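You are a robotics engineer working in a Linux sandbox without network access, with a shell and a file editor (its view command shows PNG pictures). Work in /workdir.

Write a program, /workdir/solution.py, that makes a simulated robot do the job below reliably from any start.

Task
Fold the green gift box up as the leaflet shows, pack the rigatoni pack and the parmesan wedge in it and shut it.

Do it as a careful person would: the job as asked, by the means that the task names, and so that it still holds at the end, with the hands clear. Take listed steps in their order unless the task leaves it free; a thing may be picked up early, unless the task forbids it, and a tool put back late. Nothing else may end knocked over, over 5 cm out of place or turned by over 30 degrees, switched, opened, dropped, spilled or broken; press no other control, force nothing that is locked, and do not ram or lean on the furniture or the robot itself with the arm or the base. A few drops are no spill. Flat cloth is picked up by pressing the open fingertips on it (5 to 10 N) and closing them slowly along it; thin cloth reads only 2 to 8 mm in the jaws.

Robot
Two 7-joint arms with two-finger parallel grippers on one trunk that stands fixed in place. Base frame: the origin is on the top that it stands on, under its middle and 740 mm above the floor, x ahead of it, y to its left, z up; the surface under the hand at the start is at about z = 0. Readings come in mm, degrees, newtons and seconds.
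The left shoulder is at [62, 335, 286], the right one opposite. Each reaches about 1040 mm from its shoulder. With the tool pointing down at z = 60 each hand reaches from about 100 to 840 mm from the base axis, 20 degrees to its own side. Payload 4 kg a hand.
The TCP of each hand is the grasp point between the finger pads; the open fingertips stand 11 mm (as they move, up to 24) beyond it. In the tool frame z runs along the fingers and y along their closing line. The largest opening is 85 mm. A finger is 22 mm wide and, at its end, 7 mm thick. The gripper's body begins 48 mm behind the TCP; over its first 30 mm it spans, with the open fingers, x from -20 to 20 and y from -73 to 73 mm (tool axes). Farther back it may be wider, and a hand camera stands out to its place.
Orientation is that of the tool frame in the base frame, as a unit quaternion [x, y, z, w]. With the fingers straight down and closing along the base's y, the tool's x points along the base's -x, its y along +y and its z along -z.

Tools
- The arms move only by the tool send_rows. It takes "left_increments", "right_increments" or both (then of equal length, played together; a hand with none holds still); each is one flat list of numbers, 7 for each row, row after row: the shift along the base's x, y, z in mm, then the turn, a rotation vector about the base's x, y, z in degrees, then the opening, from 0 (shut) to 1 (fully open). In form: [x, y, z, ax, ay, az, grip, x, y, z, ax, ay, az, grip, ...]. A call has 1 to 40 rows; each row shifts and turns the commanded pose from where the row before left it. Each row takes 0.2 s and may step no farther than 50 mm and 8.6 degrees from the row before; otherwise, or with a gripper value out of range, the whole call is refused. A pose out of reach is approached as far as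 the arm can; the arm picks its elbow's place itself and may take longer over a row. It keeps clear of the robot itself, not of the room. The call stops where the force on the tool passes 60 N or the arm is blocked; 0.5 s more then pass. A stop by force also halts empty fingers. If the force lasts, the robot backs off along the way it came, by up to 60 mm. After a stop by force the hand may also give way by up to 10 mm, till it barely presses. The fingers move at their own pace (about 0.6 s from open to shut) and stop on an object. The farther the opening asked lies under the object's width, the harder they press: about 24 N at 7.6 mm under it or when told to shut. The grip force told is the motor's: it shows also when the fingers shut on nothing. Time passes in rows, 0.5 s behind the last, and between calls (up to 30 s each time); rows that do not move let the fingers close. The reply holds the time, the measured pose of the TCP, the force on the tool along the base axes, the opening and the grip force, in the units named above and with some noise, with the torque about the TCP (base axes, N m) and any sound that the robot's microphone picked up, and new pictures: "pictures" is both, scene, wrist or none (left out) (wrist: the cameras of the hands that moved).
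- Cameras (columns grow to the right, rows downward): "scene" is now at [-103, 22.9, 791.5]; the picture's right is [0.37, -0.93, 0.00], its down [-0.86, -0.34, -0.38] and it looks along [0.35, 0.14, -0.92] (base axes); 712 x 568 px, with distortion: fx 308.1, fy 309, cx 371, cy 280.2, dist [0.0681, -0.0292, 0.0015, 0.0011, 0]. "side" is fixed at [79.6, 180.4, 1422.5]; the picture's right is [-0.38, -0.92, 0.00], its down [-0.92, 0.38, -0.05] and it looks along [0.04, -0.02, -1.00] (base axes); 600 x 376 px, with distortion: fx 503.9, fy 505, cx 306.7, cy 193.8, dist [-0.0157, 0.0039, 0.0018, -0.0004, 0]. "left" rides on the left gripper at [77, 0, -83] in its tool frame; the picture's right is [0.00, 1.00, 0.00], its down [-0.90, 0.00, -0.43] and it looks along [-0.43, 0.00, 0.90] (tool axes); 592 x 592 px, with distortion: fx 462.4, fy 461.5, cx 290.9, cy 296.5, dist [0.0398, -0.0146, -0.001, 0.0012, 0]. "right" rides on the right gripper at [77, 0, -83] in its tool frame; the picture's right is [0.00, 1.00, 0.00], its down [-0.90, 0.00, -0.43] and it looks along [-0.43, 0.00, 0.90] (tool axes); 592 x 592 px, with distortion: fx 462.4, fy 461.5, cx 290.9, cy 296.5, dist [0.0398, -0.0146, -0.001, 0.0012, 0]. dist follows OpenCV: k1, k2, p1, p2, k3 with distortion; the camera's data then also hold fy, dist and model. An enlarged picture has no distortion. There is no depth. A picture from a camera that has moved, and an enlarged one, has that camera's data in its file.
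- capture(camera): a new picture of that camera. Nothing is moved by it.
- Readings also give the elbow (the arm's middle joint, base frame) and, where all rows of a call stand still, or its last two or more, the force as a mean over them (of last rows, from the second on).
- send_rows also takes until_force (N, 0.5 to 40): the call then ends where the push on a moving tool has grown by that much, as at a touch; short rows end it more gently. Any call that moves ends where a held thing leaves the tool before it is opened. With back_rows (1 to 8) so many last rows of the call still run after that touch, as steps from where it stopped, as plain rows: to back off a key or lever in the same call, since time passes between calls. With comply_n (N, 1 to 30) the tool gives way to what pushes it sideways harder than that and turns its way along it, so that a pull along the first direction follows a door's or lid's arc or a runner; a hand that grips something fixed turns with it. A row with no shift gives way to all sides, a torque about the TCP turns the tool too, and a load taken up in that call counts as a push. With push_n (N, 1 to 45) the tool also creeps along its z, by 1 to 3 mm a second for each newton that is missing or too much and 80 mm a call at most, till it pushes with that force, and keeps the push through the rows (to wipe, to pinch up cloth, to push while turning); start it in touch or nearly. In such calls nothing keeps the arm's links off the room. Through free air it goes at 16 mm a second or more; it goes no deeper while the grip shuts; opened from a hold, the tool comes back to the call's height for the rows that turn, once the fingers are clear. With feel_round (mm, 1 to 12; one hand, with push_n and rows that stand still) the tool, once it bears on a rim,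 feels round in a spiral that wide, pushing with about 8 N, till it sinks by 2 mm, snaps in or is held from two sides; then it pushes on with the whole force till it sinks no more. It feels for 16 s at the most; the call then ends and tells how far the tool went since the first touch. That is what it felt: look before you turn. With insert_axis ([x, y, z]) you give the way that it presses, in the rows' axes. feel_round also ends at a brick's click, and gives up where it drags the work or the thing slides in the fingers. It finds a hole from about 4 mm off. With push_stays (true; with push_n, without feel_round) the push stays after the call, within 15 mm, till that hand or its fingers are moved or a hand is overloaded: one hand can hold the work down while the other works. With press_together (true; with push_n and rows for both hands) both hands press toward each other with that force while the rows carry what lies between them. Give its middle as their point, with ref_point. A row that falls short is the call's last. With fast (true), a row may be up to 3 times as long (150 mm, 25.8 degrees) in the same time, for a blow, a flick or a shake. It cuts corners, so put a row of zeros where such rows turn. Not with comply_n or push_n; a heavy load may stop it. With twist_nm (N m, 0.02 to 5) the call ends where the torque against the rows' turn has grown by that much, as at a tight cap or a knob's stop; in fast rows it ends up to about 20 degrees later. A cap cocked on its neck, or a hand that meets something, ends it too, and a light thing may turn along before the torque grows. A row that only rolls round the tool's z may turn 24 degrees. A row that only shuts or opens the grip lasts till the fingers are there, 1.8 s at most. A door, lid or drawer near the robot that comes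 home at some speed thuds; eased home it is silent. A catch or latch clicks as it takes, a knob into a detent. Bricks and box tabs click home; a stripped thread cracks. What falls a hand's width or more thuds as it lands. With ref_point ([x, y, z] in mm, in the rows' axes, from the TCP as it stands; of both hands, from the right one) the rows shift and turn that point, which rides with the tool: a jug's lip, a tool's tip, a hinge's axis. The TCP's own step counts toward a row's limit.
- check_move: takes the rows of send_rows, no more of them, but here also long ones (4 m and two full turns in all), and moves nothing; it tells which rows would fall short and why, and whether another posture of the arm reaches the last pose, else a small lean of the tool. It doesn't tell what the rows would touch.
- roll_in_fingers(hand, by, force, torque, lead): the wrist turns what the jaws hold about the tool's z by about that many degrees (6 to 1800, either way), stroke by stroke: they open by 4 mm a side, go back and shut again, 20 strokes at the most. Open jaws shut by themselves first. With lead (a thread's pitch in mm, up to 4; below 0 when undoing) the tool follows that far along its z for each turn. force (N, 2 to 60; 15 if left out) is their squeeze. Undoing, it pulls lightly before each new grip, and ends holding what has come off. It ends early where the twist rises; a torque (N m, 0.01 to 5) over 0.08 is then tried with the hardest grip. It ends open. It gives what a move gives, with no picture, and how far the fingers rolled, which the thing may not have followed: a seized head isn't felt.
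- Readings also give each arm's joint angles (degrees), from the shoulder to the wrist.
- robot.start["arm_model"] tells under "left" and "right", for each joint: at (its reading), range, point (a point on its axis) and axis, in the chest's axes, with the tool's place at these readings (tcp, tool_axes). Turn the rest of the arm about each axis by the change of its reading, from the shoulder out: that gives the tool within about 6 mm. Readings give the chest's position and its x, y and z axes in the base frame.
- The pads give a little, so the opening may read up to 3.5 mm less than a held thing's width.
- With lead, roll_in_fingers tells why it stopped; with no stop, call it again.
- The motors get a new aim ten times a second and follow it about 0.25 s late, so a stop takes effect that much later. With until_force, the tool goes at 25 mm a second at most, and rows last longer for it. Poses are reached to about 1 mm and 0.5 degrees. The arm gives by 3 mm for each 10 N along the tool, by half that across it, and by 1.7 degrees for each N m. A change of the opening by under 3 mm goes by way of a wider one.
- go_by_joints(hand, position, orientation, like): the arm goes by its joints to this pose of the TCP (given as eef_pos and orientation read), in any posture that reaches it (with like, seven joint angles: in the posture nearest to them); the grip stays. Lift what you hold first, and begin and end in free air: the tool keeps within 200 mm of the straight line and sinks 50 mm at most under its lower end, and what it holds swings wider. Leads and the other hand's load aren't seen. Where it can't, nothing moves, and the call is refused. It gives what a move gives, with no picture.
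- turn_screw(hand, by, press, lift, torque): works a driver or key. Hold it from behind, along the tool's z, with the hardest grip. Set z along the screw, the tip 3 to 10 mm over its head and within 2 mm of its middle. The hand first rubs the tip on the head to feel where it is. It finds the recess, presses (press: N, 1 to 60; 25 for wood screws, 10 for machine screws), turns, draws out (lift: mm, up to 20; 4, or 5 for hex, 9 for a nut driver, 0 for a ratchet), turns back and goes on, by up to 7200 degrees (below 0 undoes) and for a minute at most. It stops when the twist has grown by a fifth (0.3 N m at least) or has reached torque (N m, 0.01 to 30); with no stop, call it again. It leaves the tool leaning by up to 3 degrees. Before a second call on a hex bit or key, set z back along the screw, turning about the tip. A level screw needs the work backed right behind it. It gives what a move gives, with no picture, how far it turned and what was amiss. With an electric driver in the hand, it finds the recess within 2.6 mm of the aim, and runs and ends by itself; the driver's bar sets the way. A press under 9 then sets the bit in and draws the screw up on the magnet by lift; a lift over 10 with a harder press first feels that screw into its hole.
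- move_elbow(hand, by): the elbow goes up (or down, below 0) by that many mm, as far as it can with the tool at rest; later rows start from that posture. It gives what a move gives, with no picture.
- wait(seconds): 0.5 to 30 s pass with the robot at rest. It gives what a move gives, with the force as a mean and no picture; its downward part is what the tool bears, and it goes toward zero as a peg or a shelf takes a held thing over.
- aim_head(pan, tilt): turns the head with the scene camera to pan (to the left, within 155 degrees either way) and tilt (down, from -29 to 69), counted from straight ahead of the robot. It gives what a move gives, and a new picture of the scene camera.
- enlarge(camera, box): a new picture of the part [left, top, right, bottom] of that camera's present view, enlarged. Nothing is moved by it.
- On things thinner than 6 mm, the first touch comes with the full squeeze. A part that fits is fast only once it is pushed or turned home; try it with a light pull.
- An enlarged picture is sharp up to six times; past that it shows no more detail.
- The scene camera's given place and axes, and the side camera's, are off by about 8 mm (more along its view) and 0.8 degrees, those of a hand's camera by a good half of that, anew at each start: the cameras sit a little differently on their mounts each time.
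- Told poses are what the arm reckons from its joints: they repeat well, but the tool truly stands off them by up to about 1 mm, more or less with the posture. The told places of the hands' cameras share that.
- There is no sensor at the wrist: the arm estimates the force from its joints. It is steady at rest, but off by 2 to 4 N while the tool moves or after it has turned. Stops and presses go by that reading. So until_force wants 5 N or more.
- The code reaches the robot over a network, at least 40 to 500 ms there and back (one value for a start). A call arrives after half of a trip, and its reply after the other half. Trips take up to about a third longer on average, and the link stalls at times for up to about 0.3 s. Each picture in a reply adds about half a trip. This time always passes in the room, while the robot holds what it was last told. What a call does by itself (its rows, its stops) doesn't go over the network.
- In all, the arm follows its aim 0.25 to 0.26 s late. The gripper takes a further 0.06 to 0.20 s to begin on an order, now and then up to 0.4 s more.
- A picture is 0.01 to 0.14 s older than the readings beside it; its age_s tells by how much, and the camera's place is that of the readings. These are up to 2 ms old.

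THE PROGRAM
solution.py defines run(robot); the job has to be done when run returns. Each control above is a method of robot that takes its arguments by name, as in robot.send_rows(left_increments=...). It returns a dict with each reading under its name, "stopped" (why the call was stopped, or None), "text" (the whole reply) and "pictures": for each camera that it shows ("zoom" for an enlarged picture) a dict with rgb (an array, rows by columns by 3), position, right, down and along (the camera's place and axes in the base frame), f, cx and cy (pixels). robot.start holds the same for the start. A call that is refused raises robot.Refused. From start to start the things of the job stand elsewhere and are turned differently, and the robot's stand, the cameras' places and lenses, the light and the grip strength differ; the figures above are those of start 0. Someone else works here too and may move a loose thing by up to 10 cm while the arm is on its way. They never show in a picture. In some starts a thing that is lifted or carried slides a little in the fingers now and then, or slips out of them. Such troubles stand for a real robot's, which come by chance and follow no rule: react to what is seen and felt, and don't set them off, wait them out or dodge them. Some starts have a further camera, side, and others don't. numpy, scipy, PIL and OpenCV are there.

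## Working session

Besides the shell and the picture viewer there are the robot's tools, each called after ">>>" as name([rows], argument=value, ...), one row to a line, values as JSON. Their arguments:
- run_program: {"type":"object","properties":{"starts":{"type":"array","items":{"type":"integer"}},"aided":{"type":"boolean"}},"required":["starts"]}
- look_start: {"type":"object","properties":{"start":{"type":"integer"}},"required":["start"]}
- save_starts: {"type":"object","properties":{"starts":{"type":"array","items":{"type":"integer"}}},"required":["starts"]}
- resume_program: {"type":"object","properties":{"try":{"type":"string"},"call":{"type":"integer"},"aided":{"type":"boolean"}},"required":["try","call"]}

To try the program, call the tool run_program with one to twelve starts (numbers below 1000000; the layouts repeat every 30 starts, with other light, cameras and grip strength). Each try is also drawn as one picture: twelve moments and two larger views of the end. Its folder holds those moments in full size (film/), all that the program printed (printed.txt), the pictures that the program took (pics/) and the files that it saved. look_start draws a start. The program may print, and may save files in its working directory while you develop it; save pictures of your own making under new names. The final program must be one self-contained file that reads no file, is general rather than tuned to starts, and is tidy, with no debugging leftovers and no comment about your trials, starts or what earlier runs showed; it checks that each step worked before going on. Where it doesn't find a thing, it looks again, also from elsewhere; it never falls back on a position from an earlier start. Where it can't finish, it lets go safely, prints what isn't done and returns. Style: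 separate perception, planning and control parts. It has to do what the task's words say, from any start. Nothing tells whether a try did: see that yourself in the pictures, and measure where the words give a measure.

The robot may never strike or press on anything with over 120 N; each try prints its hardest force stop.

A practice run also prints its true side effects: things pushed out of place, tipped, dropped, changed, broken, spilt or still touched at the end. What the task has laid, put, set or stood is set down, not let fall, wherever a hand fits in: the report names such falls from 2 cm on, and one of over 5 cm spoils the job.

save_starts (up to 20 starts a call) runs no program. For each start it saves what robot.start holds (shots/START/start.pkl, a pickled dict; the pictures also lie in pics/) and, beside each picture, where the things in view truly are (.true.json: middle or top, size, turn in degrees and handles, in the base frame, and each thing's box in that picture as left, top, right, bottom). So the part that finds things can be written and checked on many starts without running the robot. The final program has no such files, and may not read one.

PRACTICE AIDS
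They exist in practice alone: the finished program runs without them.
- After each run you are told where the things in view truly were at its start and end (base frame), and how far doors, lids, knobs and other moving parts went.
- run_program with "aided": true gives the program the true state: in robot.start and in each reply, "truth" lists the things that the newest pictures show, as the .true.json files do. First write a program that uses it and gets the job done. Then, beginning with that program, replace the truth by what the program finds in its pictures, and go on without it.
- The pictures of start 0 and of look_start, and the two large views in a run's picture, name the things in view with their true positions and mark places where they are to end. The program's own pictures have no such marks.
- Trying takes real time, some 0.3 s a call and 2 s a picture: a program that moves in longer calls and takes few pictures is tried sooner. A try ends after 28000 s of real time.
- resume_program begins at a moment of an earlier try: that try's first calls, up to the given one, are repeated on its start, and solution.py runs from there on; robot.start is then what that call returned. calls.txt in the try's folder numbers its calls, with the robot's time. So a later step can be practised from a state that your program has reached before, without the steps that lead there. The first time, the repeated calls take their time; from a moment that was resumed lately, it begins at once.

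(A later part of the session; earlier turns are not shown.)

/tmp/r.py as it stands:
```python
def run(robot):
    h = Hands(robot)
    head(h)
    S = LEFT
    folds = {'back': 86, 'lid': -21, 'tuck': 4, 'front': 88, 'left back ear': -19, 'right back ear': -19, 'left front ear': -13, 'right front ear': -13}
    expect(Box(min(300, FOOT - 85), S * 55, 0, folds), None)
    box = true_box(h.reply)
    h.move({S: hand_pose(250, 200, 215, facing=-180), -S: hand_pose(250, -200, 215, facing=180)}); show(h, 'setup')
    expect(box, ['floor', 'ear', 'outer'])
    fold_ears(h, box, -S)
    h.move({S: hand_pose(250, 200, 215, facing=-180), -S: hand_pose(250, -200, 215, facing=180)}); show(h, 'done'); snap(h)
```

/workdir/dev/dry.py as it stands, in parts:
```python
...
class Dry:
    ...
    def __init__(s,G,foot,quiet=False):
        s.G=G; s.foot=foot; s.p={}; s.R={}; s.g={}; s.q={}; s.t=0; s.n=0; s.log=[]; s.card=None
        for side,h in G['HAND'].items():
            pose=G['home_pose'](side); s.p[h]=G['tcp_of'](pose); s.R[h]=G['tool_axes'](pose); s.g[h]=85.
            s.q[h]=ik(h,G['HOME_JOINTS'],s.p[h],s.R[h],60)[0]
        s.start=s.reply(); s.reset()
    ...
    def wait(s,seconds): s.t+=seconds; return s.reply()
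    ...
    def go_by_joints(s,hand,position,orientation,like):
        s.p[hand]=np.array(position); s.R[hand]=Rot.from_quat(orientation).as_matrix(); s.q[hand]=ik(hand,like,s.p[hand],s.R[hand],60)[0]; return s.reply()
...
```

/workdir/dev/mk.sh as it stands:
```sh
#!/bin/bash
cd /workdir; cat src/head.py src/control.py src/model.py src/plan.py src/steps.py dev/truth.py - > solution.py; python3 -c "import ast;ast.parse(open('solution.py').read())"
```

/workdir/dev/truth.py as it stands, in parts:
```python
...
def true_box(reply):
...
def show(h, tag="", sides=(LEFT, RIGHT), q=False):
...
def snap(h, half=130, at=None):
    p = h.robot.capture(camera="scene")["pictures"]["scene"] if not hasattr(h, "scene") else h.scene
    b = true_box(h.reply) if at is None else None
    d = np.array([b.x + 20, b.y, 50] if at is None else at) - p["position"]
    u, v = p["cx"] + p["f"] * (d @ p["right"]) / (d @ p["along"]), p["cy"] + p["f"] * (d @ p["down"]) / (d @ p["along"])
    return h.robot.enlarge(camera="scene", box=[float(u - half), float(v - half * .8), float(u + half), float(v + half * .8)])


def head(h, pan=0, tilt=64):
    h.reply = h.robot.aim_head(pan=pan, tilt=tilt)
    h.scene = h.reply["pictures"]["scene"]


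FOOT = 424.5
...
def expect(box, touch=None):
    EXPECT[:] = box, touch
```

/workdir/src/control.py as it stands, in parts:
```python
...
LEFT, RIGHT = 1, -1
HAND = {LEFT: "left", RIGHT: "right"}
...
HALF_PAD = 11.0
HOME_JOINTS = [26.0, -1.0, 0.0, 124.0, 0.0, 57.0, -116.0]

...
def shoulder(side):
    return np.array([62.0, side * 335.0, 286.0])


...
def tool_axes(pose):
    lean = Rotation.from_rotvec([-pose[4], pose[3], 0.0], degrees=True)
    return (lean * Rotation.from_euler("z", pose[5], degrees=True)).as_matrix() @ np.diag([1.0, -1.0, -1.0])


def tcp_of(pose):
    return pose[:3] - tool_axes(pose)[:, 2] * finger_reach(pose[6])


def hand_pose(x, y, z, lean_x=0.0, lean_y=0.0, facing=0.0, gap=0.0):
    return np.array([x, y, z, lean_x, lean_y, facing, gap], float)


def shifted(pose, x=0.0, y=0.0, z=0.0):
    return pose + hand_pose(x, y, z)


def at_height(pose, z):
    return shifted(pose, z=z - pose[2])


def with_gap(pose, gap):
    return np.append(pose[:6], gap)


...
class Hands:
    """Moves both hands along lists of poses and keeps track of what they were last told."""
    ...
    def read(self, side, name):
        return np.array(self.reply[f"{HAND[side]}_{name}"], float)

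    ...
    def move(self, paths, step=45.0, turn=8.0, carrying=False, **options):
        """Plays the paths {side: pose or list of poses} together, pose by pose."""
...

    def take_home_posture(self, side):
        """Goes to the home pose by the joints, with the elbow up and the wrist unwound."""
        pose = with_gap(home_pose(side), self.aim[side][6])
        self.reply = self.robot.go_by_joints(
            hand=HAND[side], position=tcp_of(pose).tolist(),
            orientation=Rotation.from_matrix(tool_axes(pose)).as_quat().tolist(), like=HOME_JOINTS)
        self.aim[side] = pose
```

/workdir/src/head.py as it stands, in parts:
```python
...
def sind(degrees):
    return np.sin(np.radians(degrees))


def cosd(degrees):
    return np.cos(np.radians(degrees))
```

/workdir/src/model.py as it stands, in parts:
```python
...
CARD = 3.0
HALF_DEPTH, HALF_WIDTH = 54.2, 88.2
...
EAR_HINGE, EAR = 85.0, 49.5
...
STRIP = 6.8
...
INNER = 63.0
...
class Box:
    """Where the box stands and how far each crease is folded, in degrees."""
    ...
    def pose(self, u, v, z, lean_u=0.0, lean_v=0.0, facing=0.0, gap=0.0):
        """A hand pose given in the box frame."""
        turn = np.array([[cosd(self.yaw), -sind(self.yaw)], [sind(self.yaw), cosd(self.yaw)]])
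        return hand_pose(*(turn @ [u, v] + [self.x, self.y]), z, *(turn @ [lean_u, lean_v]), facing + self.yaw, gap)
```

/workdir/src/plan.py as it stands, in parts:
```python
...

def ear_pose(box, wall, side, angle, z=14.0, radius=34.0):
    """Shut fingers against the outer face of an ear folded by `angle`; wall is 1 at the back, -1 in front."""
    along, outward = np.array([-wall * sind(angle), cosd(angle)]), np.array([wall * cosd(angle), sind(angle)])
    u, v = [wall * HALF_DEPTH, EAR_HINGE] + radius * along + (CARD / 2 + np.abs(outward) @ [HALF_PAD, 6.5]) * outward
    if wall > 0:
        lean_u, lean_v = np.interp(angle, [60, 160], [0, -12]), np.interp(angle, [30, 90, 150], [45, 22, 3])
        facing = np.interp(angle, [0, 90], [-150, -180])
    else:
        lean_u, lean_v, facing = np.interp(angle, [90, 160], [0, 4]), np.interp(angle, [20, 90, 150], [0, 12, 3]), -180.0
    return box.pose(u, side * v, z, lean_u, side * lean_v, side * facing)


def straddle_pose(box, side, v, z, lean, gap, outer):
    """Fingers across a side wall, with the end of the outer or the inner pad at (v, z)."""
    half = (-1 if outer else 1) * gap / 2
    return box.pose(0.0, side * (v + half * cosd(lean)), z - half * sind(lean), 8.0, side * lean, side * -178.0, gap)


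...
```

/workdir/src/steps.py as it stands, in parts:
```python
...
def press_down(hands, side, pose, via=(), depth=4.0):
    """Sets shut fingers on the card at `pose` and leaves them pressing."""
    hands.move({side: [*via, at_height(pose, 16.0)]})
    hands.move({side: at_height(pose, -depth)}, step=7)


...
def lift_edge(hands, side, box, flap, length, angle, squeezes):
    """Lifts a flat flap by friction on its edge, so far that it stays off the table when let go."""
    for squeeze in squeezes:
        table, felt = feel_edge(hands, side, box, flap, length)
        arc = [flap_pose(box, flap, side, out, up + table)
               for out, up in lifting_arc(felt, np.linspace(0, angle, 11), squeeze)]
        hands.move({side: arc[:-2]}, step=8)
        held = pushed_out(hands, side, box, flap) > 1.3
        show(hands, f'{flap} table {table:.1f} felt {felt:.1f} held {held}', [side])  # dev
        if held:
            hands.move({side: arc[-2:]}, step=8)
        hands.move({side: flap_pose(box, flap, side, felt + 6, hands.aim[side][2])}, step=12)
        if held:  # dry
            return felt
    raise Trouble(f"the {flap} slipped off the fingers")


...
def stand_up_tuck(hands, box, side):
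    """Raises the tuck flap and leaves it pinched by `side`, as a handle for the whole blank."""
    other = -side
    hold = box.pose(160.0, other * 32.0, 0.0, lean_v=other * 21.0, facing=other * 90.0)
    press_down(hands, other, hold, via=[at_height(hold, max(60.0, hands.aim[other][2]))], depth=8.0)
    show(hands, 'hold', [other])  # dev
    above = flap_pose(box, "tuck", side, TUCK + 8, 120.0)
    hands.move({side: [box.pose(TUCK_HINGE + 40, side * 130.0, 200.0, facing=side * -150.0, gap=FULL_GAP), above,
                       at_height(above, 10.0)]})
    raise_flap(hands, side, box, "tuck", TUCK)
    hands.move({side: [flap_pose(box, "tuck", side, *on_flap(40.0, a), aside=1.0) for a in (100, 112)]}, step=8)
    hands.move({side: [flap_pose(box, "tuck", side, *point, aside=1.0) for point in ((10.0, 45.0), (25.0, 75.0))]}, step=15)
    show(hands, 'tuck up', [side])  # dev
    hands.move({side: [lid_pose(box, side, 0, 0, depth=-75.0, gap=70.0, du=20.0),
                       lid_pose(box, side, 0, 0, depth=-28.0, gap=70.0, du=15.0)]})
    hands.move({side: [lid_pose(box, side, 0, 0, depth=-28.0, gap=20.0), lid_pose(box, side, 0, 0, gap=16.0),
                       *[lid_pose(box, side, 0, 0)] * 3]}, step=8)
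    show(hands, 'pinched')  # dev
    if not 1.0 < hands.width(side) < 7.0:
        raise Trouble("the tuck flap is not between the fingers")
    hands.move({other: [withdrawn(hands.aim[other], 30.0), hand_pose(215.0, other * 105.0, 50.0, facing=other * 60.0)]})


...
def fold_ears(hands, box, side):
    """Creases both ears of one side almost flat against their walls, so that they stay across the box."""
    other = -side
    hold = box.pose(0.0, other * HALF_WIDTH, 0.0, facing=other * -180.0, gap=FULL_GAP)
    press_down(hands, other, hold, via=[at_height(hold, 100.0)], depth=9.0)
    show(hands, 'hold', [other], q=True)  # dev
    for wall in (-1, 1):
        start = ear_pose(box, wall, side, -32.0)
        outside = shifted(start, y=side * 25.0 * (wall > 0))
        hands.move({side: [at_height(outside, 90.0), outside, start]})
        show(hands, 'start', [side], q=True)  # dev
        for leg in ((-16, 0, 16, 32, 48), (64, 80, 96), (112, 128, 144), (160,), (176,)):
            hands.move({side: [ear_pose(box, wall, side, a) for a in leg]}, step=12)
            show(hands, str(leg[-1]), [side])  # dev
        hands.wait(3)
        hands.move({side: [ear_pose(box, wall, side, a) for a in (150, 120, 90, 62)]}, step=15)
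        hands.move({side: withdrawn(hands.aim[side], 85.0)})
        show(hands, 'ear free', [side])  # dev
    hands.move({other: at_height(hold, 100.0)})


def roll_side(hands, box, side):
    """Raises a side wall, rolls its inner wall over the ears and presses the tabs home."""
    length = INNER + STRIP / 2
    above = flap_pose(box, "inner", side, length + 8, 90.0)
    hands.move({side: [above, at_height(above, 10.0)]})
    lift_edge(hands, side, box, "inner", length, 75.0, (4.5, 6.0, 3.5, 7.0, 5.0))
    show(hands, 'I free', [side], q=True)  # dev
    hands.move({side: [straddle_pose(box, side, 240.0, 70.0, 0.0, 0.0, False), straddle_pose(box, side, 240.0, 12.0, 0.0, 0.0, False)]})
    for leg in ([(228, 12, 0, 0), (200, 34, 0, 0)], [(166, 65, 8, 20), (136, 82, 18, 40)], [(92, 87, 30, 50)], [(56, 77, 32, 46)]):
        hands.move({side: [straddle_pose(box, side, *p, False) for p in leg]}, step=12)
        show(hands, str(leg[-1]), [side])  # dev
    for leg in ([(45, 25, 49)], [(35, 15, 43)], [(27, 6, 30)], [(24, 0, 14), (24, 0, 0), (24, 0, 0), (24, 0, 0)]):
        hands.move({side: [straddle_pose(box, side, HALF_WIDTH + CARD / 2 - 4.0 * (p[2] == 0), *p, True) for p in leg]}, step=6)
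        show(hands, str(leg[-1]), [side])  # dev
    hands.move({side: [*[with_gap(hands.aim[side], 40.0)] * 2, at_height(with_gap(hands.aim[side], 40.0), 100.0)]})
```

```bash
cd /workdir; python3 - <<'E'
s=open('src/plan.py').read()
a=s.index('def ear_pose'); b=s.index('def straddle_pose')
s=s[:a]+'''# For each fold angle of an ear: the height of the fingers, their leans along u and v and their facing.
# They keep the gripper's linkage off the ear's top edge and, at the back, under the lid's wing.
EAR_POSTURES = {-1: np.array([(-32, 18, -16, 4, -180), (10, 20, -15, 3, -180), (55, 27, -8, 8, -180), (90, 30, 0, 10, -180),
                              (120, 25, 9, 9, -180), (150, 16, 17, 5, -180), (180, 14, 17, 4, -180)], float),
                1: np.array([(-44, 17, 6, 48, -155), (30, 17, 4, 42, -155), (60, 22, 0, 28, -165), (90, 28, -4, 14, -175),
                             (120, 25, -10, 9, -180), (150, 16, -15, 4, -180), (180, 14, -15, 4, -180)], float)}


def ear_pose(box, wall, side, angle, radius=36.0):
    """Shut fingers against the outer face of an ear folded by `angle`; wall is 1 at the back, -1 in front."""
    z, lean_u, lean_v, facing = (np.interp(angle, EAR_POSTURES[wall][:, 0], column) for column in EAR_POSTURES[wall].T[1:])
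    along, outward = np.array([-wall * sind(angle), cosd(angle)]), np.array([wall * cosd(angle), sind(angle)])
    hinge = np.array([wall * (HALF_DEPTH + z * cosd(box.folds["back" if wall > 0 else "front"])), EAR_HINGE])
    u, v = hinge + radius * along + (CARD / 2 + np.abs(outward) @ [HALF_PAD, 10.0]) * outward
    return box.pose(u, side * v, z, lean_u, side * lean_v, side * facing)


'''+s[b:]
open('src/plan.py','w').write(s)
s=open('src/steps.py').read()
s=s.replace("start = ear_pose(box, wall, side, -32.0)","start = ear_pose(box, wall, side, EAR_POSTURES[wall][0, 0])")
s=s.replace("outside = shifted(start, y=side * 25.0 * (wall > 0))","outside = shifted(start, y=side * 30.0 * (wall > 0))")
open('src/steps.py','w').write(s)
E
dev/mk.sh < /tmp/r.py; python3 dev/dry.py
```

```text
  [hold] l>lS 6 l:J4 134 J6 53 J7 151
  [start]  r:J4 141 J6 52 J7 135
  [48]  r:J4 142 J6 6 J7 57
  [176] r>F 5 
  [start] r>rW -6 
  [48] r>rW 0 
  [176] r>B 4 
  [done]  l:J4 133 J6 60 J7 151
time 46
```

>>> resume_program(try="029_start4", call=74, aided=true)

```text
start 4: the program ran to its end; ended at 259 s after 25 calls; force stops 0; side effects: none; picture: runs/033_start4/film.png
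truly, at the start (base frame, mm): green gift box middle [136.0, -31.0, 2.0], turned -90.0 degrees; rigatoni pack middle [317.0, 268.0, 10.0], turned -164.0 degrees; green gift box inside top [140.0, -31.0, 3.0], turned -90.0 degrees; parmesan wedge middle [370.0, -218.0, 9.0], turned 100.0 degrees; leaflet middle [521.0, 35.0, 133.0], turned -88.0 degrees; green gift box left lid wing middle [306.0, 70.0, 2.0], turned to 0.0 degrees (shut 90.0, open 0.0); green gift box tuck flap middle [386.0, -30.0, 2.0], turned to -0.0 degrees (shut 90.0, open 0.0); green gift box left back ear middle [220.0, 78.0, 2.0], turned to 0.0 degrees (shut 90.0, open 0.0); green gift box right lid wing middle [306.0, -131.0, 2.0], turned to 0.0 degrees (shut 90.0, open 0.0); green gift box lid middle [306.0, -30.0, 2.0], turned to -0.0 degrees (shut 90.0, open 0.0); green gift box back wall middle [222.0, -31.0, 2.0], turned to -0.0 degrees (shut 90.0, open 0.0); green gift box left inner wall middle [136.0, 158.0, 2.0], turned to 0.0 degrees (shut 90.0, open 0.0); green gift box left wall top middle [136.0, 124.0, 2.0], turned to 0.0 degrees (shut 90.0, open 0.0); green gift box right back ear middle [221.0, -139.0, 2.0], turned to 0.0 degrees (shut 90.0, open 0.0); green gift box left outer wall middle [136.0, 89.0, 2.0], turned to -0.0 degrees (shut 90.0, open 0.0)
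truly, at the end (base frame, mm): green gift box middle [315.0, 60.0, 2.0], turned -92.0 degrees; rigatoni pack middle [347.0, 345.0, 10.0], turned -180.0 degrees; green gift box inside top [319.0, 60.0, 3.0], turned -92.0 degrees; parmesan wedge middle [345.0, -346.0, 9.0], turned 180.0 degrees; green gift box left front ear middle [248.0, 170.0, 28.0], turned to -13.2 degrees (shut 90.0, open 0.0); green gift box left lid wing middle [426.0, 157.0, 100.0], turned to 0.5 degrees (shut 90.0, open 0.0); green gift box left wall top middle [319.0, 215.0, 2.0], turned to 0.6 degrees (shut 90.0, open 0.0); green gift box left outer wall middle [318.0, 180.0, 2.0], turned to -0.0 degrees (shut 90.0, open 0.0); green gift box front wall middle [250.0, 62.0, 31.0], turned to 70.8 degrees (shut 90.0, open 0.0); green gift box left inner wall middle [320.0, 249.0, 2.0], turned to -0.0 degrees (shut 90.0, open 0.0); green gift box right inner wall middle [310.0, -129.0, 3.0], turned to 0.7 degrees (shut 90.0, open 0.0); green gift box left back ear middle [388.0, 166.0, 28.0], turned to -17.8 degrees (shut 90.0, open 0.0); green gift box lid middle [424.0, 57.0, 100.0], turned to -24.2 degrees (shut 90.0, open 0.0); green gift box right wall top middle [310.0, -95.0, 2.0], turned to 0.7 degrees (shut 90.0, open 0.0); green gift box right front ear middle [271.0, -20.0, 38.0], turned to 98.8 degrees (shut 90.0, open 0.0); green gift box right lid wing middle [421.0, -43.0, 100.0], turned to -0.1 degrees (shut 90.0, open 0.0)
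truly, parts that move: green gift box left lid wing turns from 90 (shut) to 0 (open) degrees: 0 at the start, 0 to 0.5 on the way, 0.5 at the end; green gift box tuck flap turns from 90 (shut) to 0 (open) degrees: -0 at the start, -0 to 4.1 on the way, 4.1 at the end; green gift box left back ear turns from 90 (shut) to 0 (open) degrees: 0 at the start, -19.2 to 0 on the way, -17.8 at the end; green gift box right lid wing turns from 90 (shut) to 0 (open) degrees: 0 at the start, -0.1 to 1.1 on the way, -0.1 at the end; green gift box lid turns from 90 (shut) to 0 (open) degrees: -0 at the start, -24.2 to -0 on the way, -24.2 at the end; green gift box back wall turns from 90 (shut) to 0 (open) degrees: -0 at the start, -0 to 84.3 on the way, 71.7 at the end; green gift box left inner wall turns from 90 (shut) to 0 (open) degrees: 0 at the start, 0 to 0 on the way, -0 at the end; green gift box left wall top turns from 90 (shut) to 0 (open) degrees: 0 at the start, 0 to 0.6 on the way, 0.6 at the end
setup t=218 |l e=[1.1 0.2 0.4] F=[ 0 -2  0] w=0.0 |r e=[-0.6  0.7 -0.1] F=[1 0 1] w=0.0 | 311.0,60.1,-2.7,t0 F88 L-21 T4 lEf-13 lEb-19 rEf-13
hold t=221 |l e=[ 1.  -0.1 11.7] F=[-4  1 31] w=85.5 q=[ 21  37 -19 131  43  17 104] | 311.0,60.1,-2.7,t0 F88 B84 L-21 T4 lEf-13 lEb-19 rEf-13 rEb-19
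start t=224 |r e=[-0.6  1.1  0.3] F=[ 0  1 -1] w=0.0 q=[ 93  32  21 138  45   6  57] | 311.1,60.1,-2.7,t0 F88 B84 L-21 T4 lEf-13 lEb-19 rEf-13 rEb-19
48 t=226 |r e=[-1.2  0.2  0.5] F=[-3 -1  0] w=0.0 | 311.1,60.1,-2.7,t0 F93 B84 L-21 T4 lEf-13 lEb-19 rEf37 rEb-19
96 t=228 |r e=[-0.5  0.2  1. ] F=[-1 -2 -1] w=0.0 | 313.1,60.3,-2.1,t0 F92 B84 L-21 T4 lEf-13 lEb-19 rEf97 rEb-19
144 t=230 |r e=[-1.   0.6  0.9] F=[ 2 -1  0] w=0.0 | 313.1,60.3,-2.1,t0 F85 B84 L-21 T4 lEf-13 lEb-19 rEf143 rEb-19
160 t=230 |r e=[-0.1  0.4  1. ] F=[ 2 -2  0] w=0.0 | 313.1,60.3,-2.1,t0 F81 B84 L-21 T4 lEf-13 lEb-19 rEf158 rEb-19
176 t=232 |r e=[0.  0.3 1. ] F=[ 3 -2 -2] w=0.0 | 313.1,60.3,-2.1,t0 F71 B84 L-21 T4 lEf-13 lEb-19 rEf172 rEb-19
ear free t=238 |r e=[0.  0.9 0.9] F=[ 1  0 -1] w=0.0 | 313.1,60.3,-2.1,t0 F71 B84 L-21 T4 lEf-13 lEb-19 rEf99 rEb-19
start t=241 |r e=[ 0.3 -0.1 -0.1] F=[0 0 0] w=0.0 q=[-31  71 -56 119  23  10 131] | 313.1,60.3,-2.1,t0 F71 B73 L-21 T4 lEf-13 lEb-19 rEf99 rEb-19
48 t=243 |r e=[-0.4  0.4  0.3] F=[ 1 -1 -2] w=0.0 | 313.1,60.3,-2.1,t0 F71 B81 L-21 T4 lEf-13 lEb-19 rEf99 rEb24 rW1
96 t=245 |r e=[-0.5 -0.2  0.6] F=[ 2 -3 -1] w=0.0 | 313.1,60.3,-2.1,t0 F71 B84 L-21 T4 lEf-13 lEb-19 rEf99 rEb94
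144 t=247 |r e=[-0.2  0.7  0.9] F=[-2  1  1] w=0.0 | 313.1,60.3,-2.1,t0 F71 B75 L-21 T4 lEf-13 lEb-19 rEf99 rEb152
160 t=248 |r e=[-0.6  0.6  1.3] F=[-2  2  0] w=0.0 | 313.1,60.3,-2.1,t0 F71 B73 L-21 T4 lEf-13 lEb-19 rEf99 rEb167
176 t=248 |r e=[-5.3 -2.5  1.9] F=[-10  -3   4] w=0.0 | 314.8,60.1,-1.6,t0 F71 B71 L-24 T4 lEf-13 lEb-18 rEf99 rEb172
ear free t=255 |r e=[-0.  -0.7  1.5] F=[ 0  0 -1] w=0.0 | 314.9,60.1,-1.5,t0 F71 B72 L-24 T4 lEf-13 lEb-18 rEf99 rEb99
done t=259 |l e=[0.4 0.1 0.9] F=[-1  0 -2] w=0.0 |r e=[-0.3 -0.   0.5] F=[ 0  0 -1] w=0.0 | 314.9,60.1,-1.5,t0 F71 B72 L-24 T4 lEf-13 lEb-18 rEf99 rEb99
```

```bash
cd /workdir
python3 - <<'E'
s=open('src/steps.py').read()
s=s.replace('''    length = INNER + STRIP / 2
    above''','''    other = -side
    hold = box.pose(-2.0, other * 42.0, 0.0, lean_v=other * 10.0, facing=other * 90.0, gap=10.0)
    press_down(hands, other, hold, via=[at_height(hold, 100.0)], depth=9.0)
    show(hands, 'hold', [other], q=True)  # dev
    length = INNER + STRIP / 2
    above''')
s=s.replace("(112, 128, 144), (160,), (176,)):","(112, 128, 144), (152,)):").replace("hands.wait(3)","hands.wait(8)").replace("for a in (150, 120, 90, 62)","for a in (125, 100, 80, 62)")
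open('src/steps.py','w').write(s)
E
dev/mk.sh <<'E'
def run(robot):
    h = Hands(robot)
    head(h)
    S = RIGHT
    folds = {'back': 74, 'lid': -21, 'tuck': 4, 'front': 80, 'left back ear': -19, 'right back ear': 95, 'left front ear': -13, 'right front ear': 95}
    expect(Box(min(300, FOOT - 105), 60, 0, folds), None)
    box = true_box(h.reply)
    h.move({LEFT: hand_pose(280, 200, 215, facing=90), RIGHT: hand_pose(280, -200, 215, facing=90)}); show(h, 'setup')
    expect(box, ['floor', 'right outer', 'right inner', 'right strip'])
    roll_side(h, box, S); show(h, 'side done')
    h.move({S: hand_pose(280, -250, 215, facing=90)}); show(h, 'free'); snap(h)
E
python3 dev/dry.py;python3 dev/dry.py 355; tail -3 runs/033_start4/calls.txt
```

```text
  [hold] l>F 4 
  [(92, 87, 30, 50)]  r:J4 131 J6 23 J7 153
  [(56, 77, 32, 46)]  r:J4 131 J6 12 J7 152
  [(27, 6, 30)] r>rEf 8 
  [(24, 0, 0)] r>rEf -2 r>rEb -2 
time 36
  [hold] l>F 4 l:J4 142 J6 52 J7 123
  [inner table -1.7 felt 62.4 held False]  r:J4 145 J6 50 J7 58
  [I free]  r:J4 141 J6 21 J7 36
  [(200, 34, 0, 0)]  r:J4 141 J6 37 J7 112
  [(92, 87, 30, 50)]  r:J4 139 J6 19 J7 116
  [(56, 77, 32, 46)]  r:J4 139 J6 5 J7 116
  [(27, 6, 30)] r>rEf 8 
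  [(24, 0, 0)] r>rEf -2 r>rEb -2 
time 36
97 256.5 s send_rows
98 258.7 s send_rows
99 258.8 s enlarge
```

>>> resume_program(try="033_start4", call=98, aided=true)

```text
start 4: the program crashed; ended at 317 s after 33 calls; force stops 0; side effects: gift box is still touched; picture: runs/034_start4/film.png
truly, at the start (base frame, mm): green gift box middle [136.0, -31.0, 2.0], turned -90.0 degrees; rigatoni pack middle [317.0, 268.0, 10.0], turned -164.0 degrees; green gift box inside top [140.0, -31.0, 3.0], turned -90.0 degrees; parmesan wedge middle [370.0, -218.0, 9.0], turned 100.0 degrees; leaflet middle [521.0, 35.0, 133.0], turned -88.0 degrees; green gift box left lid wing middle [306.0, 70.0, 2.0], turned to 0.0 degrees (shut 90.0, open 0.0); green gift box tuck flap middle [386.0, -30.0, 2.0], turned to -0.0 degrees (shut 90.0, open 0.0); green gift box left back ear middle [220.0, 78.0, 2.0], turned to 0.0 degrees (shut 90.0, open 0.0); green gift box right lid wing middle [306.0, -131.0, 2.0], turned to 0.0 degrees (shut 90.0, open 0.0); green gift box lid middle [306.0, -30.0, 2.0], turned to -0.0 degrees (shut 90.0, open 0.0); green gift box back wall middle [222.0, -31.0, 2.0], turned to -0.0 degrees (shut 90.0, open 0.0); green gift box left inner wall middle [136.0, 158.0, 2.0], turned to 0.0 degrees (shut 90.0, open 0.0); green gift box left wall top middle [136.0, 124.0, 2.0], turned to 0.0 degrees (shut 90.0, open 0.0); green gift box right back ear middle [221.0, -139.0, 2.0], turned to 0.0 degrees (shut 90.0, open 0.0); green gift box left outer wall middle [136.0, 89.0, 2.0], turned to -0.0 degrees (shut 90.0, open 0.0)
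truly, at the end (base frame, mm): green gift box middle [315.0, 60.0, 2.0], turned -92.0 degrees; rigatoni pack middle [347.0, 345.0, 10.0], turned -180.0 degrees; green gift box inside top [319.0, 60.0, 3.0], turned -92.0 degrees; parmesan wedge middle [345.0, -346.0, 9.0], turned 180.0 degrees; green gift box right inner wall middle [310.0, -127.0, 13.0], turned to 20.1 degrees (shut 90.0, open 0.0); green gift box left outer wall middle [319.0, 180.0, 2.0], turned to 0.1 degrees (shut 90.0, open 0.0); green gift box back wall middle [379.0, 58.0, 32.0], turned to 71.7 degrees (shut 90.0, open 0.0); green gift box front wall middle [251.0, 62.0, 31.0], turned to 70.8 degrees (shut 90.0, open 0.0); green gift box left front ear middle [250.0, 170.0, 28.0], turned to -13.1 degrees (shut 90.0, open 0.0); green gift box left back ear middle [389.0, 166.0, 28.0], turned to -17.7 degrees (shut 90.0, open 0.0); green gift box right wall top middle [311.0, -95.0, 2.0], turned to 0.2 degrees (shut 90.0, open 0.0); green gift box left wall top middle [320.0, 215.0, 2.0], turned to 0.6 degrees (shut 90.0, open 0.0); green gift box right front ear middle [271.0, -20.0, 38.0], turned to 98.7 degrees (shut 90.0, open 0.0); green gift box right outer wall middle [312.0, -60.0, 2.0], turned to 0.2 degrees (shut 90.0, open 0.0); green gift box lid middle [425.0, 57.0, 100.0], turned to -24.2 degrees (shut 90.0, open 0.0); green gift box left lid wing middle [428.0, 157.0, 100.0], turned to 0.4 degrees (shut 90.0, open 0.0)
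truly, parts that move: green gift box left lid wing turns from 90 (shut) to 0 (open) degrees: 0 at the start, 0 to 0.5 on the way, 0.4 at the end; green gift box tuck flap turns from 90 (shut) to 0 (open) degrees: -0 at the start, -0 to 4.2 on the way, 4.2 at the end; green gift box left back ear turns from 90 (shut) to 0 (open) degrees: 0 at the start, -19.2 to 0 on the way, -17.7 at the end; green gift box right lid wing turns from 90 (shut) to 0 (open) degrees: 0 at the start, -0.1 to 1.1 on the way, -0.1 at the end; green gift box lid turns from 90 (shut) to 0 (open) degrees: -0 at the start, -24.2 to -0 on the way, -24.2 at the end; green gift box back wall turns from 90 (shut) to 0 (open) degrees: -0 at the start, -0 to 84.3 on the way, 71.7 at the end; green gift box left inner wall turns from 90 (shut) to 0 (open) degrees: 0 at the start, 0 to 0 on the way, -0 at the end; green gift box left wall top turns from 90 (shut) to 0 (open) degrees: 0 at the start, 0 to 0.6 on the way, 0.6 at the end
setup t=267 |l e=[1.3 0.2 0.7] F=[-2 -4 -1] w=0.0 |r e=[ 0.1 -0.2  0.8] F=[-2  2 -3] w=0.0 | 314.9,60.1,-1.5,t0 F71 L-24 T4 lEf-13 lEb-18 rEf99
hold t=270 |l e=[ 1.1  0.6 13.3] F=[-8 -1 33] w=10.6 q=[-100  -70  -94  131  -83   82  -39] | 314.7,60.1,-1.6,t0 F71 B72 L-24 T4 lEf-13 lEb-18 rEf99 rEb99
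inner table 0.4 felt 64.6 held False t=278 |r e=[-0.5 -0.4  1.5] F=[ 0 -2 -3] w=9.9 | 314.9,60.4,-1.6,t0 F71 B72 L-24 T4 lEf-13 lEb-18 rEf99 rEb99 rS15 rI48
inner table 0.4 felt 60.6 held False t=288 |r e=[-0.5  0.   0.5] F=[ 0  2 -5] w=9.9 | 314.9,60.2,-1.6,t0 F71 B72 L-24 T4 lEf-13 lEb-18 rEf99 rEb99 rO11 rS11 rI43
inner table 0.3 felt 60.3 held False t=297 |r e=[-0.1  0.2  1.1] F=[-1  1 -3] w=9.9 | 315.1,60.2,-1.6,t0 F71 B72 L-24 T4 lEf-13 lEb-18 rEf99 rEb99 rO11 rS11 rI42
inner table 0.3 felt 60.2 held False t=306 |r e=[-0.3  0.1  0.5] F=[-1  2 -4] w=9.9 | 315.3,60.1,-1.7,t0 F71 B72 L-24 T4 lEf-13 lEb-18 rEf99 rEb99 rO11 rS11 rI44
inner table 0.4 felt 60.3 held False t=316 |r e=[ 0.1 -0.6  1.1] F=[ 2  1 -2] w=9.9 | 315.3,60.1,-1.7,t0 F71 B72 L-24 T4 lEf-13 lEb-18 rEf99 rEb99 rO11 rS10 rI42
Traceback (most recent call last):
  File "solution.py", line 596, in run
    roll_side(h, box, S); show(h, 'side done')
    ~~~~~~~~~^^^^^^^^^^^
  File "solution.py", line 501, in roll_side
    lift_edge(hands, side, box, "inner", length, 75.0, (4.5, 6.0, 3.5, 7.0, 5.0))
    ~~~~~~~~~^^^^^^^^^^^^^^^^^^^^^^^^^^^^^^^^^^^^^^^^^^^^^^^^^^^^^^^^^^^^^^^^^^^^
  File "solution.py", line 366, in lift_edge
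    raise Trouble(f"the {flap} slipped off the fingers")
<run_path>.Trouble: the inner slipped off the fingers
```

```bash
cd /workdir; python3 - <<'E'
s=open('src/steps.py').read()
s=s.replace("np.linspace(0, angle, 11), squeeze)]","np.arange(0.0, angle + 1, 4.0), squeeze)]")
s=s.replace("hands.move({side: arc[:-2]}, step=8)","hands.move({side: arc[:9]}, step=8)").replace("hands.move({side: arc[-2:]}, step=8)","hands.move({side: arc[9:]}, step=8)")
open('src/steps.py','w').write(s)
E
sed -n '/^def run/,$p' solution.py > /tmp/r.py; dev/mk.sh < /tmp/r.py
```

```text
(no output)
```

>>> resume_program(try="033_start4", call=98, aided=true)

```text
start 4: the program crashed; ended at 289 s after 14 calls; force stops 0; side effects: gift box is still touched; gift box right inner is still touched; picture: runs/035_start4/film.png
truly, at the start (base frame, mm): green gift box middle [136.0, -31.0, 2.0], turned -90.0 degrees; rigatoni pack middle [317.0, 268.0, 10.0], turned -164.0 degrees; green gift box inside top [140.0, -31.0, 3.0], turned -90.0 degrees; parmesan wedge middle [370.0, -218.0, 9.0], turned 100.0 degrees; leaflet middle [521.0, 35.0, 133.0], turned -88.0 degrees; green gift box left lid wing middle [306.0, 70.0, 2.0], turned to 0.0 degrees (shut 90.0, open 0.0); green gift box tuck flap middle [386.0, -30.0, 2.0], turned to -0.0 degrees (shut 90.0, open 0.0); green gift box left back ear middle [220.0, 78.0, 2.0], turned to 0.0 degrees (shut 90.0, open 0.0); green gift box right lid wing middle [306.0, -131.0, 2.0], turned to 0.0 degrees (shut 90.0, open 0.0); green gift box lid middle [306.0, -30.0, 2.0], turned to -0.0 degrees (shut 90.0, open 0.0); green gift box back wall middle [222.0, -31.0, 2.0], turned to -0.0 degrees (shut 90.0, open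 0.0); green gift box left inner wall middle [136.0, 158.0, 2.0], turned to 0.0 degrees (shut 90.0, open 0.0); green gift box left wall top middle [136.0, 124.0, 2.0], turned to 0.0 degrees (shut 90.0, open 0.0); green gift box right back ear middle [221.0, -139.0, 2.0], turned to 0.0 degrees (shut 90.0, open 0.0); green gift box left outer wall middle [136.0, 89.0, 2.0], turned to -0.0 degrees (shut 90.0, open 0.0)
truly, at the end (base frame, mm): green gift box middle [315.0, 60.0, 2.0], turned -92.0 degrees; rigatoni pack middle [347.0, 345.0, 10.0], turned -180.0 degrees; green gift box inside top [319.0, 60.0, 3.0], turned -92.0 degrees; parmesan wedge middle [345.0, -346.0, 9.0], turned 180.0 degrees; green gift box right inner wall middle [311.0, -83.0, 66.0], turned to 57.2 degrees (shut 90.0, open 0.0); green gift box right wall top middle [311.0, -86.0, 33.0], turned to 15.3 degrees (shut 90.0, open 0.0); green gift box left outer wall middle [318.0, 180.0, 2.0], turned to 0.1 degrees (shut 90.0, open 0.0); green gift box back wall middle [379.0, 58.0, 32.0], turned to 71.7 degrees (shut 90.0, open 0.0); green gift box front wall middle [251.0, 62.0, 31.0], turned to 70.8 degrees (shut 90.0, open 0.0); green gift box left front ear middle [249.0, 170.0, 28.0], turned to -13.1 degrees (shut 90.0, open 0.0); green gift box left back ear middle [388.0, 166.0, 28.0], turned to -17.7 degrees (shut 90.0, open 0.0); green gift box right outer wall middle [312.0, -56.0, 16.0], turned to 27.5 degrees (shut 90.0, open 0.0); green gift box left wall top middle [319.0, 215.0, 2.0], turned to 0.6 degrees (shut 90.0, open 0.0); green gift box right back ear middle [354.0, -22.0, 38.0], turned to 99.3 degrees (shut 90.0, open 0.0); green gift box right front ear middle [271.0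, -20.0, 38.0], turned to 98.8 degrees (shut 90.0, open 0.0); green gift box right lid wing middle [421.0, -43.0, 100.0], turned to -0.1 degrees (shut 90.0, open 0.0)
truly, parts that move: green gift box left lid wing turns from 90 (shut) to 0 (open) degrees: 0 at the start, 0 to 0.5 on the way, 0.4 at the end; green gift box tuck flap turns from 90 (shut) to 0 (open) degrees: -0 at the start, -0 to 4.2 on the way, 4.2 at the end; green gift box left back ear turns from 90 (shut) to 0 (open) degrees: 0 at the start, -17.8 to 0 on the way, -17.7 at the end; green gift box right lid wing turns from 90 (shut) to 0 (open) degrees: 0 at the start, -0.1 to 0 on the way, -0.1 at the end; green gift box lid turns from 90 (shut) to 0 (open) degrees: -0 at the start, -24.2 to -0 on the way, -24.2 at the end; green gift box back wall turns from 90 (shut) to 0 (open) degrees: -0 at the start, -0 to 71.7 on the way, 71.7 at the end; green gift box left inner wall turns from 90 (shut) to 0 (open) degrees: 0 at the start, 0 to 0 on the way, -0 at the end; green gift box left wall top turns from 90 (shut) to 0 (open) degrees: 0 at the start, 0 to 0.6 on the way, 0.6 at the end
setup t=267 |l e=[1.3 0.2 0.7] F=[-2 -4 -1] w=0.0 |r e=[ 0.1 -0.2  0.8] F=[-2  2 -3] w=0.0 | 314.9,60.1,-1.5,t0 F71 L-24 T4 lEf-13 lEb-18 rEf99
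hold t=270 |l e=[ 1.2  0.5 13.3] F=[-8 -1 33] w=10.6 q=[-100  -70  -94  131  -83   82  -39] | 314.7,60.1,-1.6,t0 F71 B72 L-24 T4 lEf-13 lEb-18 rEf99 rEb99
inner table 0.4 felt 64.3 held True t=278 |r e=[-0.6 -3.   1.5] F=[-1 -5 -2] w=9.9 | 314.8,60.4,-1.6,t0 F71 B72 L-24 T4 lEf-13 lEb-18 rEf99 rEb99 rS16 rI18
I free t=282 |r e=[-0.2  0.   1.9] F=[-1  3 -2] w=9.9 q=[-119  -27 -134  132  -39   35  103] | 314.9,60.4,-1.6,t0 F71 B72 L-24 T4 lEf-13 lEb-18 rEf99 rEb99 rS3 rI25
(200, 34, 0, 0) t=287 |r e=[-0.8 -1.2  1.8] F=[ 0 -1  0] w=0.0 | 314.9,60.4,-1.6,t0 F71 B72 L-24 T4 lEf-13 lEb-18 rEf99 rEb99 rS12 rI49
Traceback (most recent call last):
  File "solution.py", line 596, in run
    roll_side(h, box, S); show(h, 'side done')
    ~~~~~~~~~^^^^^^^^^^^
  File "solution.py", line 505, in roll_side
    hands.move({side: [straddle_pose(box, side, *p, False) for p in leg]}, step=12)
    ~~~~~~~~~~^^^^^^^^^^^^^^^^^^^^^^^^^^^^^^^^^^^^^^^^^^^^^^^^^^^^^^^^^^^^^^^^^^^^^
  File "solution.py", line 132, in move
    raise Trouble(stop)
<run_path>.Trouble: right hand out of reach, approached as far as the arm can: row 6 (row 6: joint 3, 7 at its end (1 is at the shoulder); short by 6.0 mm and 4.0 degrees)
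```

```bash
cd /workdir
python3 - <<'E'
s=open('src/control.py').read()
a=s.index('    def take_home_posture')
s=s[:a]+'''    def go_by_joints(self, side, pose):
        """Goes through free air to the pose, into a posture with the elbow up and the wrist unwound."""
        pose = with_gap(pose, self.aim[side][6])
        x, y = (pose[:3] - WRIST_TO_TIP * tool_axes(pose)[:, 2] - shoulder(side))[:2]
        azimuth = np.degrees(np.arctan2(y, x))
        self.reply = self.robot.go_by_joints(
            hand=HAND[side], position=tcp_of(pose).tolist(),
            orientation=Rotation.from_matrix(tool_axes(pose)).as_quat().tolist(),
            like=[-side * azimuth, 8.0, 0.0, 127.0, 0.0, 45.0, side * (azimuth - pose[5])])
        self.aim[side] = pose


'''
s=s.replace("HOME_JOINTS = [26.0, -1.0, 0.0, 124.0, 0.0, 57.0, -116.0]","WRIST_TO_TIP = 333.0")
open('src/control.py','w').write(s)
s=open('dev/dry.py').read()
s=s.replace("G['HOME_JOINTS']","[26.0, -1.0, 0.0, 124.0, 0.0, 57.0, -116.0]")
open('dev/dry.py','w').write(s)
E
dev/mk.sh <<'E'
def run(robot):
    h = Hands(robot)
    head(h)
    S = RIGHT
    folds = {'back': 74, 'lid': -21, 'tuck': 4, 'front': 80, 'left back ear': -19, 'right back ear': 95, 'left front ear': -13, 'right front ear': 95}
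    expect(Box(min(300, FOOT - 105), 60, 0, folds), None)
    box = true_box(h.reply)
    show(h, 'before', q=True)
    h.go_by_joints(LEFT, hand_pose(280, 200, 215, facing=90)); h.go_by_joints(RIGHT, hand_pose(280, -200, 215, facing=90)); show(h, 'setup', q=True)
    expect(box, ['floor', 'right outer', 'right inner', 'right strip'])
    roll_side(h, box, S); show(h, 'side done', q=True)
    h.move({S: hand_pose(280, -250, 215, facing=170)}); show(h, 'free'); snap(h)
E
python3 dev/dry.py
```

```text
  [hold] l>F 4 
  [(27, 6, 30)] r>rEf 8 
  [(24, 0, 0)] r>rEf -2 r>rEb -2 
  [free]  r:J4 125 J6 60 J7 153
time 30
```

>>> resume_program(try="033_start4", call=98, aided=true)

```text
start 4: the program ran to its end; ended at 316 s after 24 calls; force stops 0; side effects: gift box is still touched; picture: runs/036_start4/film.png
truly, at the start (base frame, mm): green gift box middle [136.0, -31.0, 2.0], turned -90.0 degrees; rigatoni pack middle [317.0, 268.0, 10.0], turned -164.0 degrees; green gift box inside top [140.0, -31.0, 3.0], turned -90.0 degrees; parmesan wedge middle [370.0, -218.0, 9.0], turned 100.0 degrees; leaflet middle [521.0, 35.0, 133.0], turned -88.0 degrees; green gift box left lid wing middle [306.0, 70.0, 2.0], turned to 0.0 degrees (shut 90.0, open 0.0); green gift box tuck flap middle [386.0, -30.0, 2.0], turned to -0.0 degrees (shut 90.0, open 0.0); green gift box left back ear middle [220.0, 78.0, 2.0], turned to 0.0 degrees (shut 90.0, open 0.0); green gift box right lid wing middle [306.0, -131.0, 2.0], turned to 0.0 degrees (shut 90.0, open 0.0); green gift box lid middle [306.0, -30.0, 2.0], turned to -0.0 degrees (shut 90.0, open 0.0); green gift box back wall middle [222.0, -31.0, 2.0], turned to -0.0 degrees (shut 90.0,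 open 0.0); green gift box left inner wall middle [136.0, 158.0, 2.0], turned to 0.0 degrees (shut 90.0, open 0.0); green gift box left wall top middle [136.0, 124.0, 2.0], turned to 0.0 degrees (shut 90.0, open 0.0); green gift box right back ear middle [221.0, -139.0, 2.0], turned to 0.0 degrees (shut 90.0, open 0.0); green gift box left outer wall middle [136.0, 89.0, 2.0], turned to -0.0 degrees (shut 90.0, open 0.0)
truly, at the end (base frame, mm): green gift box middle [315.0, 60.0, 2.0], turned -92.0 degrees; rigatoni pack middle [347.0, 345.0, 10.0], turned -180.0 degrees; green gift box inside top [319.0, 60.0, 3.0], turned -92.0 degrees; parmesan wedge middle [345.0, -346.0, 9.0], turned 180.0 degrees; green gift box front wall middle [251.0, 62.0, 31.0], turned to 71.4 degrees (shut 90.0, open 0.0); green gift box left outer wall middle [318.0, 180.0, 2.0], turned to 0.1 degrees (shut 90.0, open 0.0); green gift box back wall middle [379.0, 58.0, 32.0], turned to 72.0 degrees (shut 90.0, open 0.0); green gift box left front ear middle [249.0, 170.0, 28.0], turned to -13.1 degrees (shut 90.0, open 0.0); green gift box left back ear middle [388.0, 166.0, 28.0], turned to -17.6 degrees (shut 90.0, open 0.0); green gift box left wall top middle [319.0, 215.0, 2.0], turned to 0.6 degrees (shut 90.0, open 0.0); green gift box right front ear middle [272.0, -25.0, 38.0], turned to 87.4 degrees (shut 90.0, open 0.0); green gift box right back ear middle [353.0, -27.0, 38.0], turned to 87.7 degrees (shut 90.0, open 0.0); green gift box lid middle [424.0, 57.0, 100.0], turned to -24.2 degrees (shut 90.0, open 0.0); green gift box left lid wing middle [427.0, 157.0, 101.0], turned to 0.4 degrees (shut 90.0, open 0.0); green gift box left inner wall middle [320.0, 249.0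, 2.0], turned to -0.0 degrees (shut 90.0, open 0.0); green gift box right outer wall middle [312.0, -49.0, 26.0], turned to 49.9 degrees (shut 90.0, open 0.0)
truly, parts that move: green gift box left lid wing turns from 90 (shut) to 0 (open) degrees: 0 at the start, 0 to 0.5 on the way, 0.4 at the end; green gift box tuck flap turns from 90 (shut) to 0 (open) degrees: -0 at the start, -0 to 4.2 on the way, 4.2 at the end; green gift box left back ear turns from 90 (shut) to 0 (open) degrees: 0 at the start, -17.8 to 0 on the way, -17.6 at the end; green gift box right lid wing turns from 90 (shut) to 0 (open) degrees: 0 at the start, -0.1 to 0 on the way, -0.1 at the end; green gift box lid turns from 90 (shut) to 0 (open) degrees: -0 at the start, -24.2 to -0 on the way, -24.2 at the end; green gift box back wall turns from 90 (shut) to 0 (open) degrees: -0 at the start, -0 to 72 on the way, 72 at the end; green gift box left inner wall turns from 90 (shut) to 0 (open) degrees: 0 at the start, 0 to 0 on the way, -0 at the end; green gift box left wall top turns from 90 (shut) to 0 (open) degrees: 0 at the start, 0 to 0.6 on the way, 0.6 at the end
before t=260 |l e=[-0.1  0.1 -0.5] F=[-1 -1 -2] w=0.0 q=[-21  -8 -48 124  -6  61 157] |r e=[-0.3 -0.1 -0.2] F=[ 1  0 -1] w=0.0 q=[ -74   12 -116  124   12   61  132] | 314.9,60.1,-1.5,t0 F71 L-24 lEf-13 lEb-18 rEf99
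setup t=280 |l e=[-0.   0.2 -0.3] F=[-2 -1  1] w=0.0 q=[  20   -2   -9  122   -1   60 -119] |r e=[-0.2 -0.2  0.3] F=[ 0  4 -4] w=0.0 q=[ 24  -2  -6 122   0  60  60] | 314.9,60.1,-1.5,t0 F71 L-24 T4 lEf-13 lEb-18 rEf99
hold t=284 |l e=[ 0.4  0.2 13.4] F=[-5  2 35] w=10.6 q=[  24   34  -12  132  -10    9 -113] | 314.7,60.1,-1.6,t0 F71 B72 L-24 T4 lEf-13 lEb-18 rEf99 rEb99
inner table 0.4 felt 64.3 held True t=291 |r e=[-0.4 -3.8 -0.1] F=[ 1 -4 -2] w=9.9 | 314.6,60.4,-1.7,t0 F71 B72 L-24 T4 lEf-13 lEb-18 rEf99 rEb99 rS15 rI17
I free t=295 |r e=[ 0.1 -0.1  0.6] F=[ 1  3 -4] w=9.9 q=[ 30  21  -1 133  -1  25  59] | 314.7,60.3,-1.6,t0 F71 B72 L-24 T4 lEf-13 lEb-18 rEf99 rEb99 rS5 rI24
(200, 34, 0, 0) t=300 |r e=[-0.9 -0.7  0.3] F=[-1 -2  0] w=0.0 | 314.6,60.1,-1.7,t0 F71 B72 L-24 T4 lEf-13 lEb-18 rEf99 rEb99 rS13 rI48
(136, 82, 18, 40) t=302 |r e=[-0.6 -0.4  0.2] F=[ 0 -2 -1] w=39.5 | 314.8,60.2,-1.6,t0 F71 B72 L-24 T4 lEf-13 lEb-18 rEf99 rEb99 rO38 rS17 rI54
(92, 87, 30, 50) t=304 |r e=[-0.6 -0.9  1. ] F=[ 0 -1  0] w=50.2 | 314.9,60.2,-1.6,t0 F71 B72 L-24 T4 lEf-13 lEb-18 rEf99 rEb99 rO64 rS17 rI61
(56, 77, 32, 46) t=306 |r e=[-0.6 -0.2  0.9] F=[0 0 2] w=46.4 | 314.7,60.1,-1.6,t0 F71 B72 L-24 T4 lEf-13 lEb-18 rEf99 rEb99 rO89 rS17 rI66
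(45, 25, 49) t=307 |r e=[-0.3 -0.2  1.4] F=[-1  0  2] w=50.2 | 314.7,60.1,-1.7,t0 F71 B72 L-24 T4 lEf-13 lEb-18 rEf104 rEb104 rO95 rS18 rI76
(35, 15, 43) t=310 |r e=[ 0.3 -0.6  0.3] F=[1 1 0] w=43.3 | 314.7,60.2,-1.7,t0 F71 B72 L-24 T4 lEf-13 lEb-18 rEf99 rEb99 rO93 rS16 rI109
(27, 6, 30) t=311 |r e=[-0.1  0.6  5.9] F=[ 0 -2 12] w=31.5 | 314.7,60.2,-1.6,t0 F71 B72 L-24 T4 lEf-13 lEb-18 rEf90 rEb90 rO90 rS25 rI119
(24, 0, 0) t=313 |r e=[0.4 9.7 8.7] F=[ 0 14 12] w=28.9 | 314.7,59.9,-1.7,t0 F71 B72 L-24 T4 lEf-13 lEb-18 rEf89 rEb89 rO90 rS34 rI116
side done t=315 |l e=[ 0.9 -0.1 13.4] F=[-4  1 34] w=10.6 q=[  24   34  -12  132  -10    9 -113] |r e=[-0.5 -0.9  0. ] F=[ 1  1 -1] w=40.3 q=[ 32  31 -19 106   4  50 125] | 314.9,59.9,-1.8,t0 F71 B72 L-24 T4 lEf-13 lEb-18 rEf87 rEb88 rO50 rS14 rI66
free t=316 |l e=[ 0.9 -0.1 13.4] F=[-5  1 33] w=10.6 |r e=[-1.5 -0.6  0.1] F=[ 1  2 -1] w=0.0 | 314.8,60.0,-1.8,t0 F71 B72 L-24 T4 lEf-13 lEb-18 rEf87 rEb88 rO50 rS14 rI66
```

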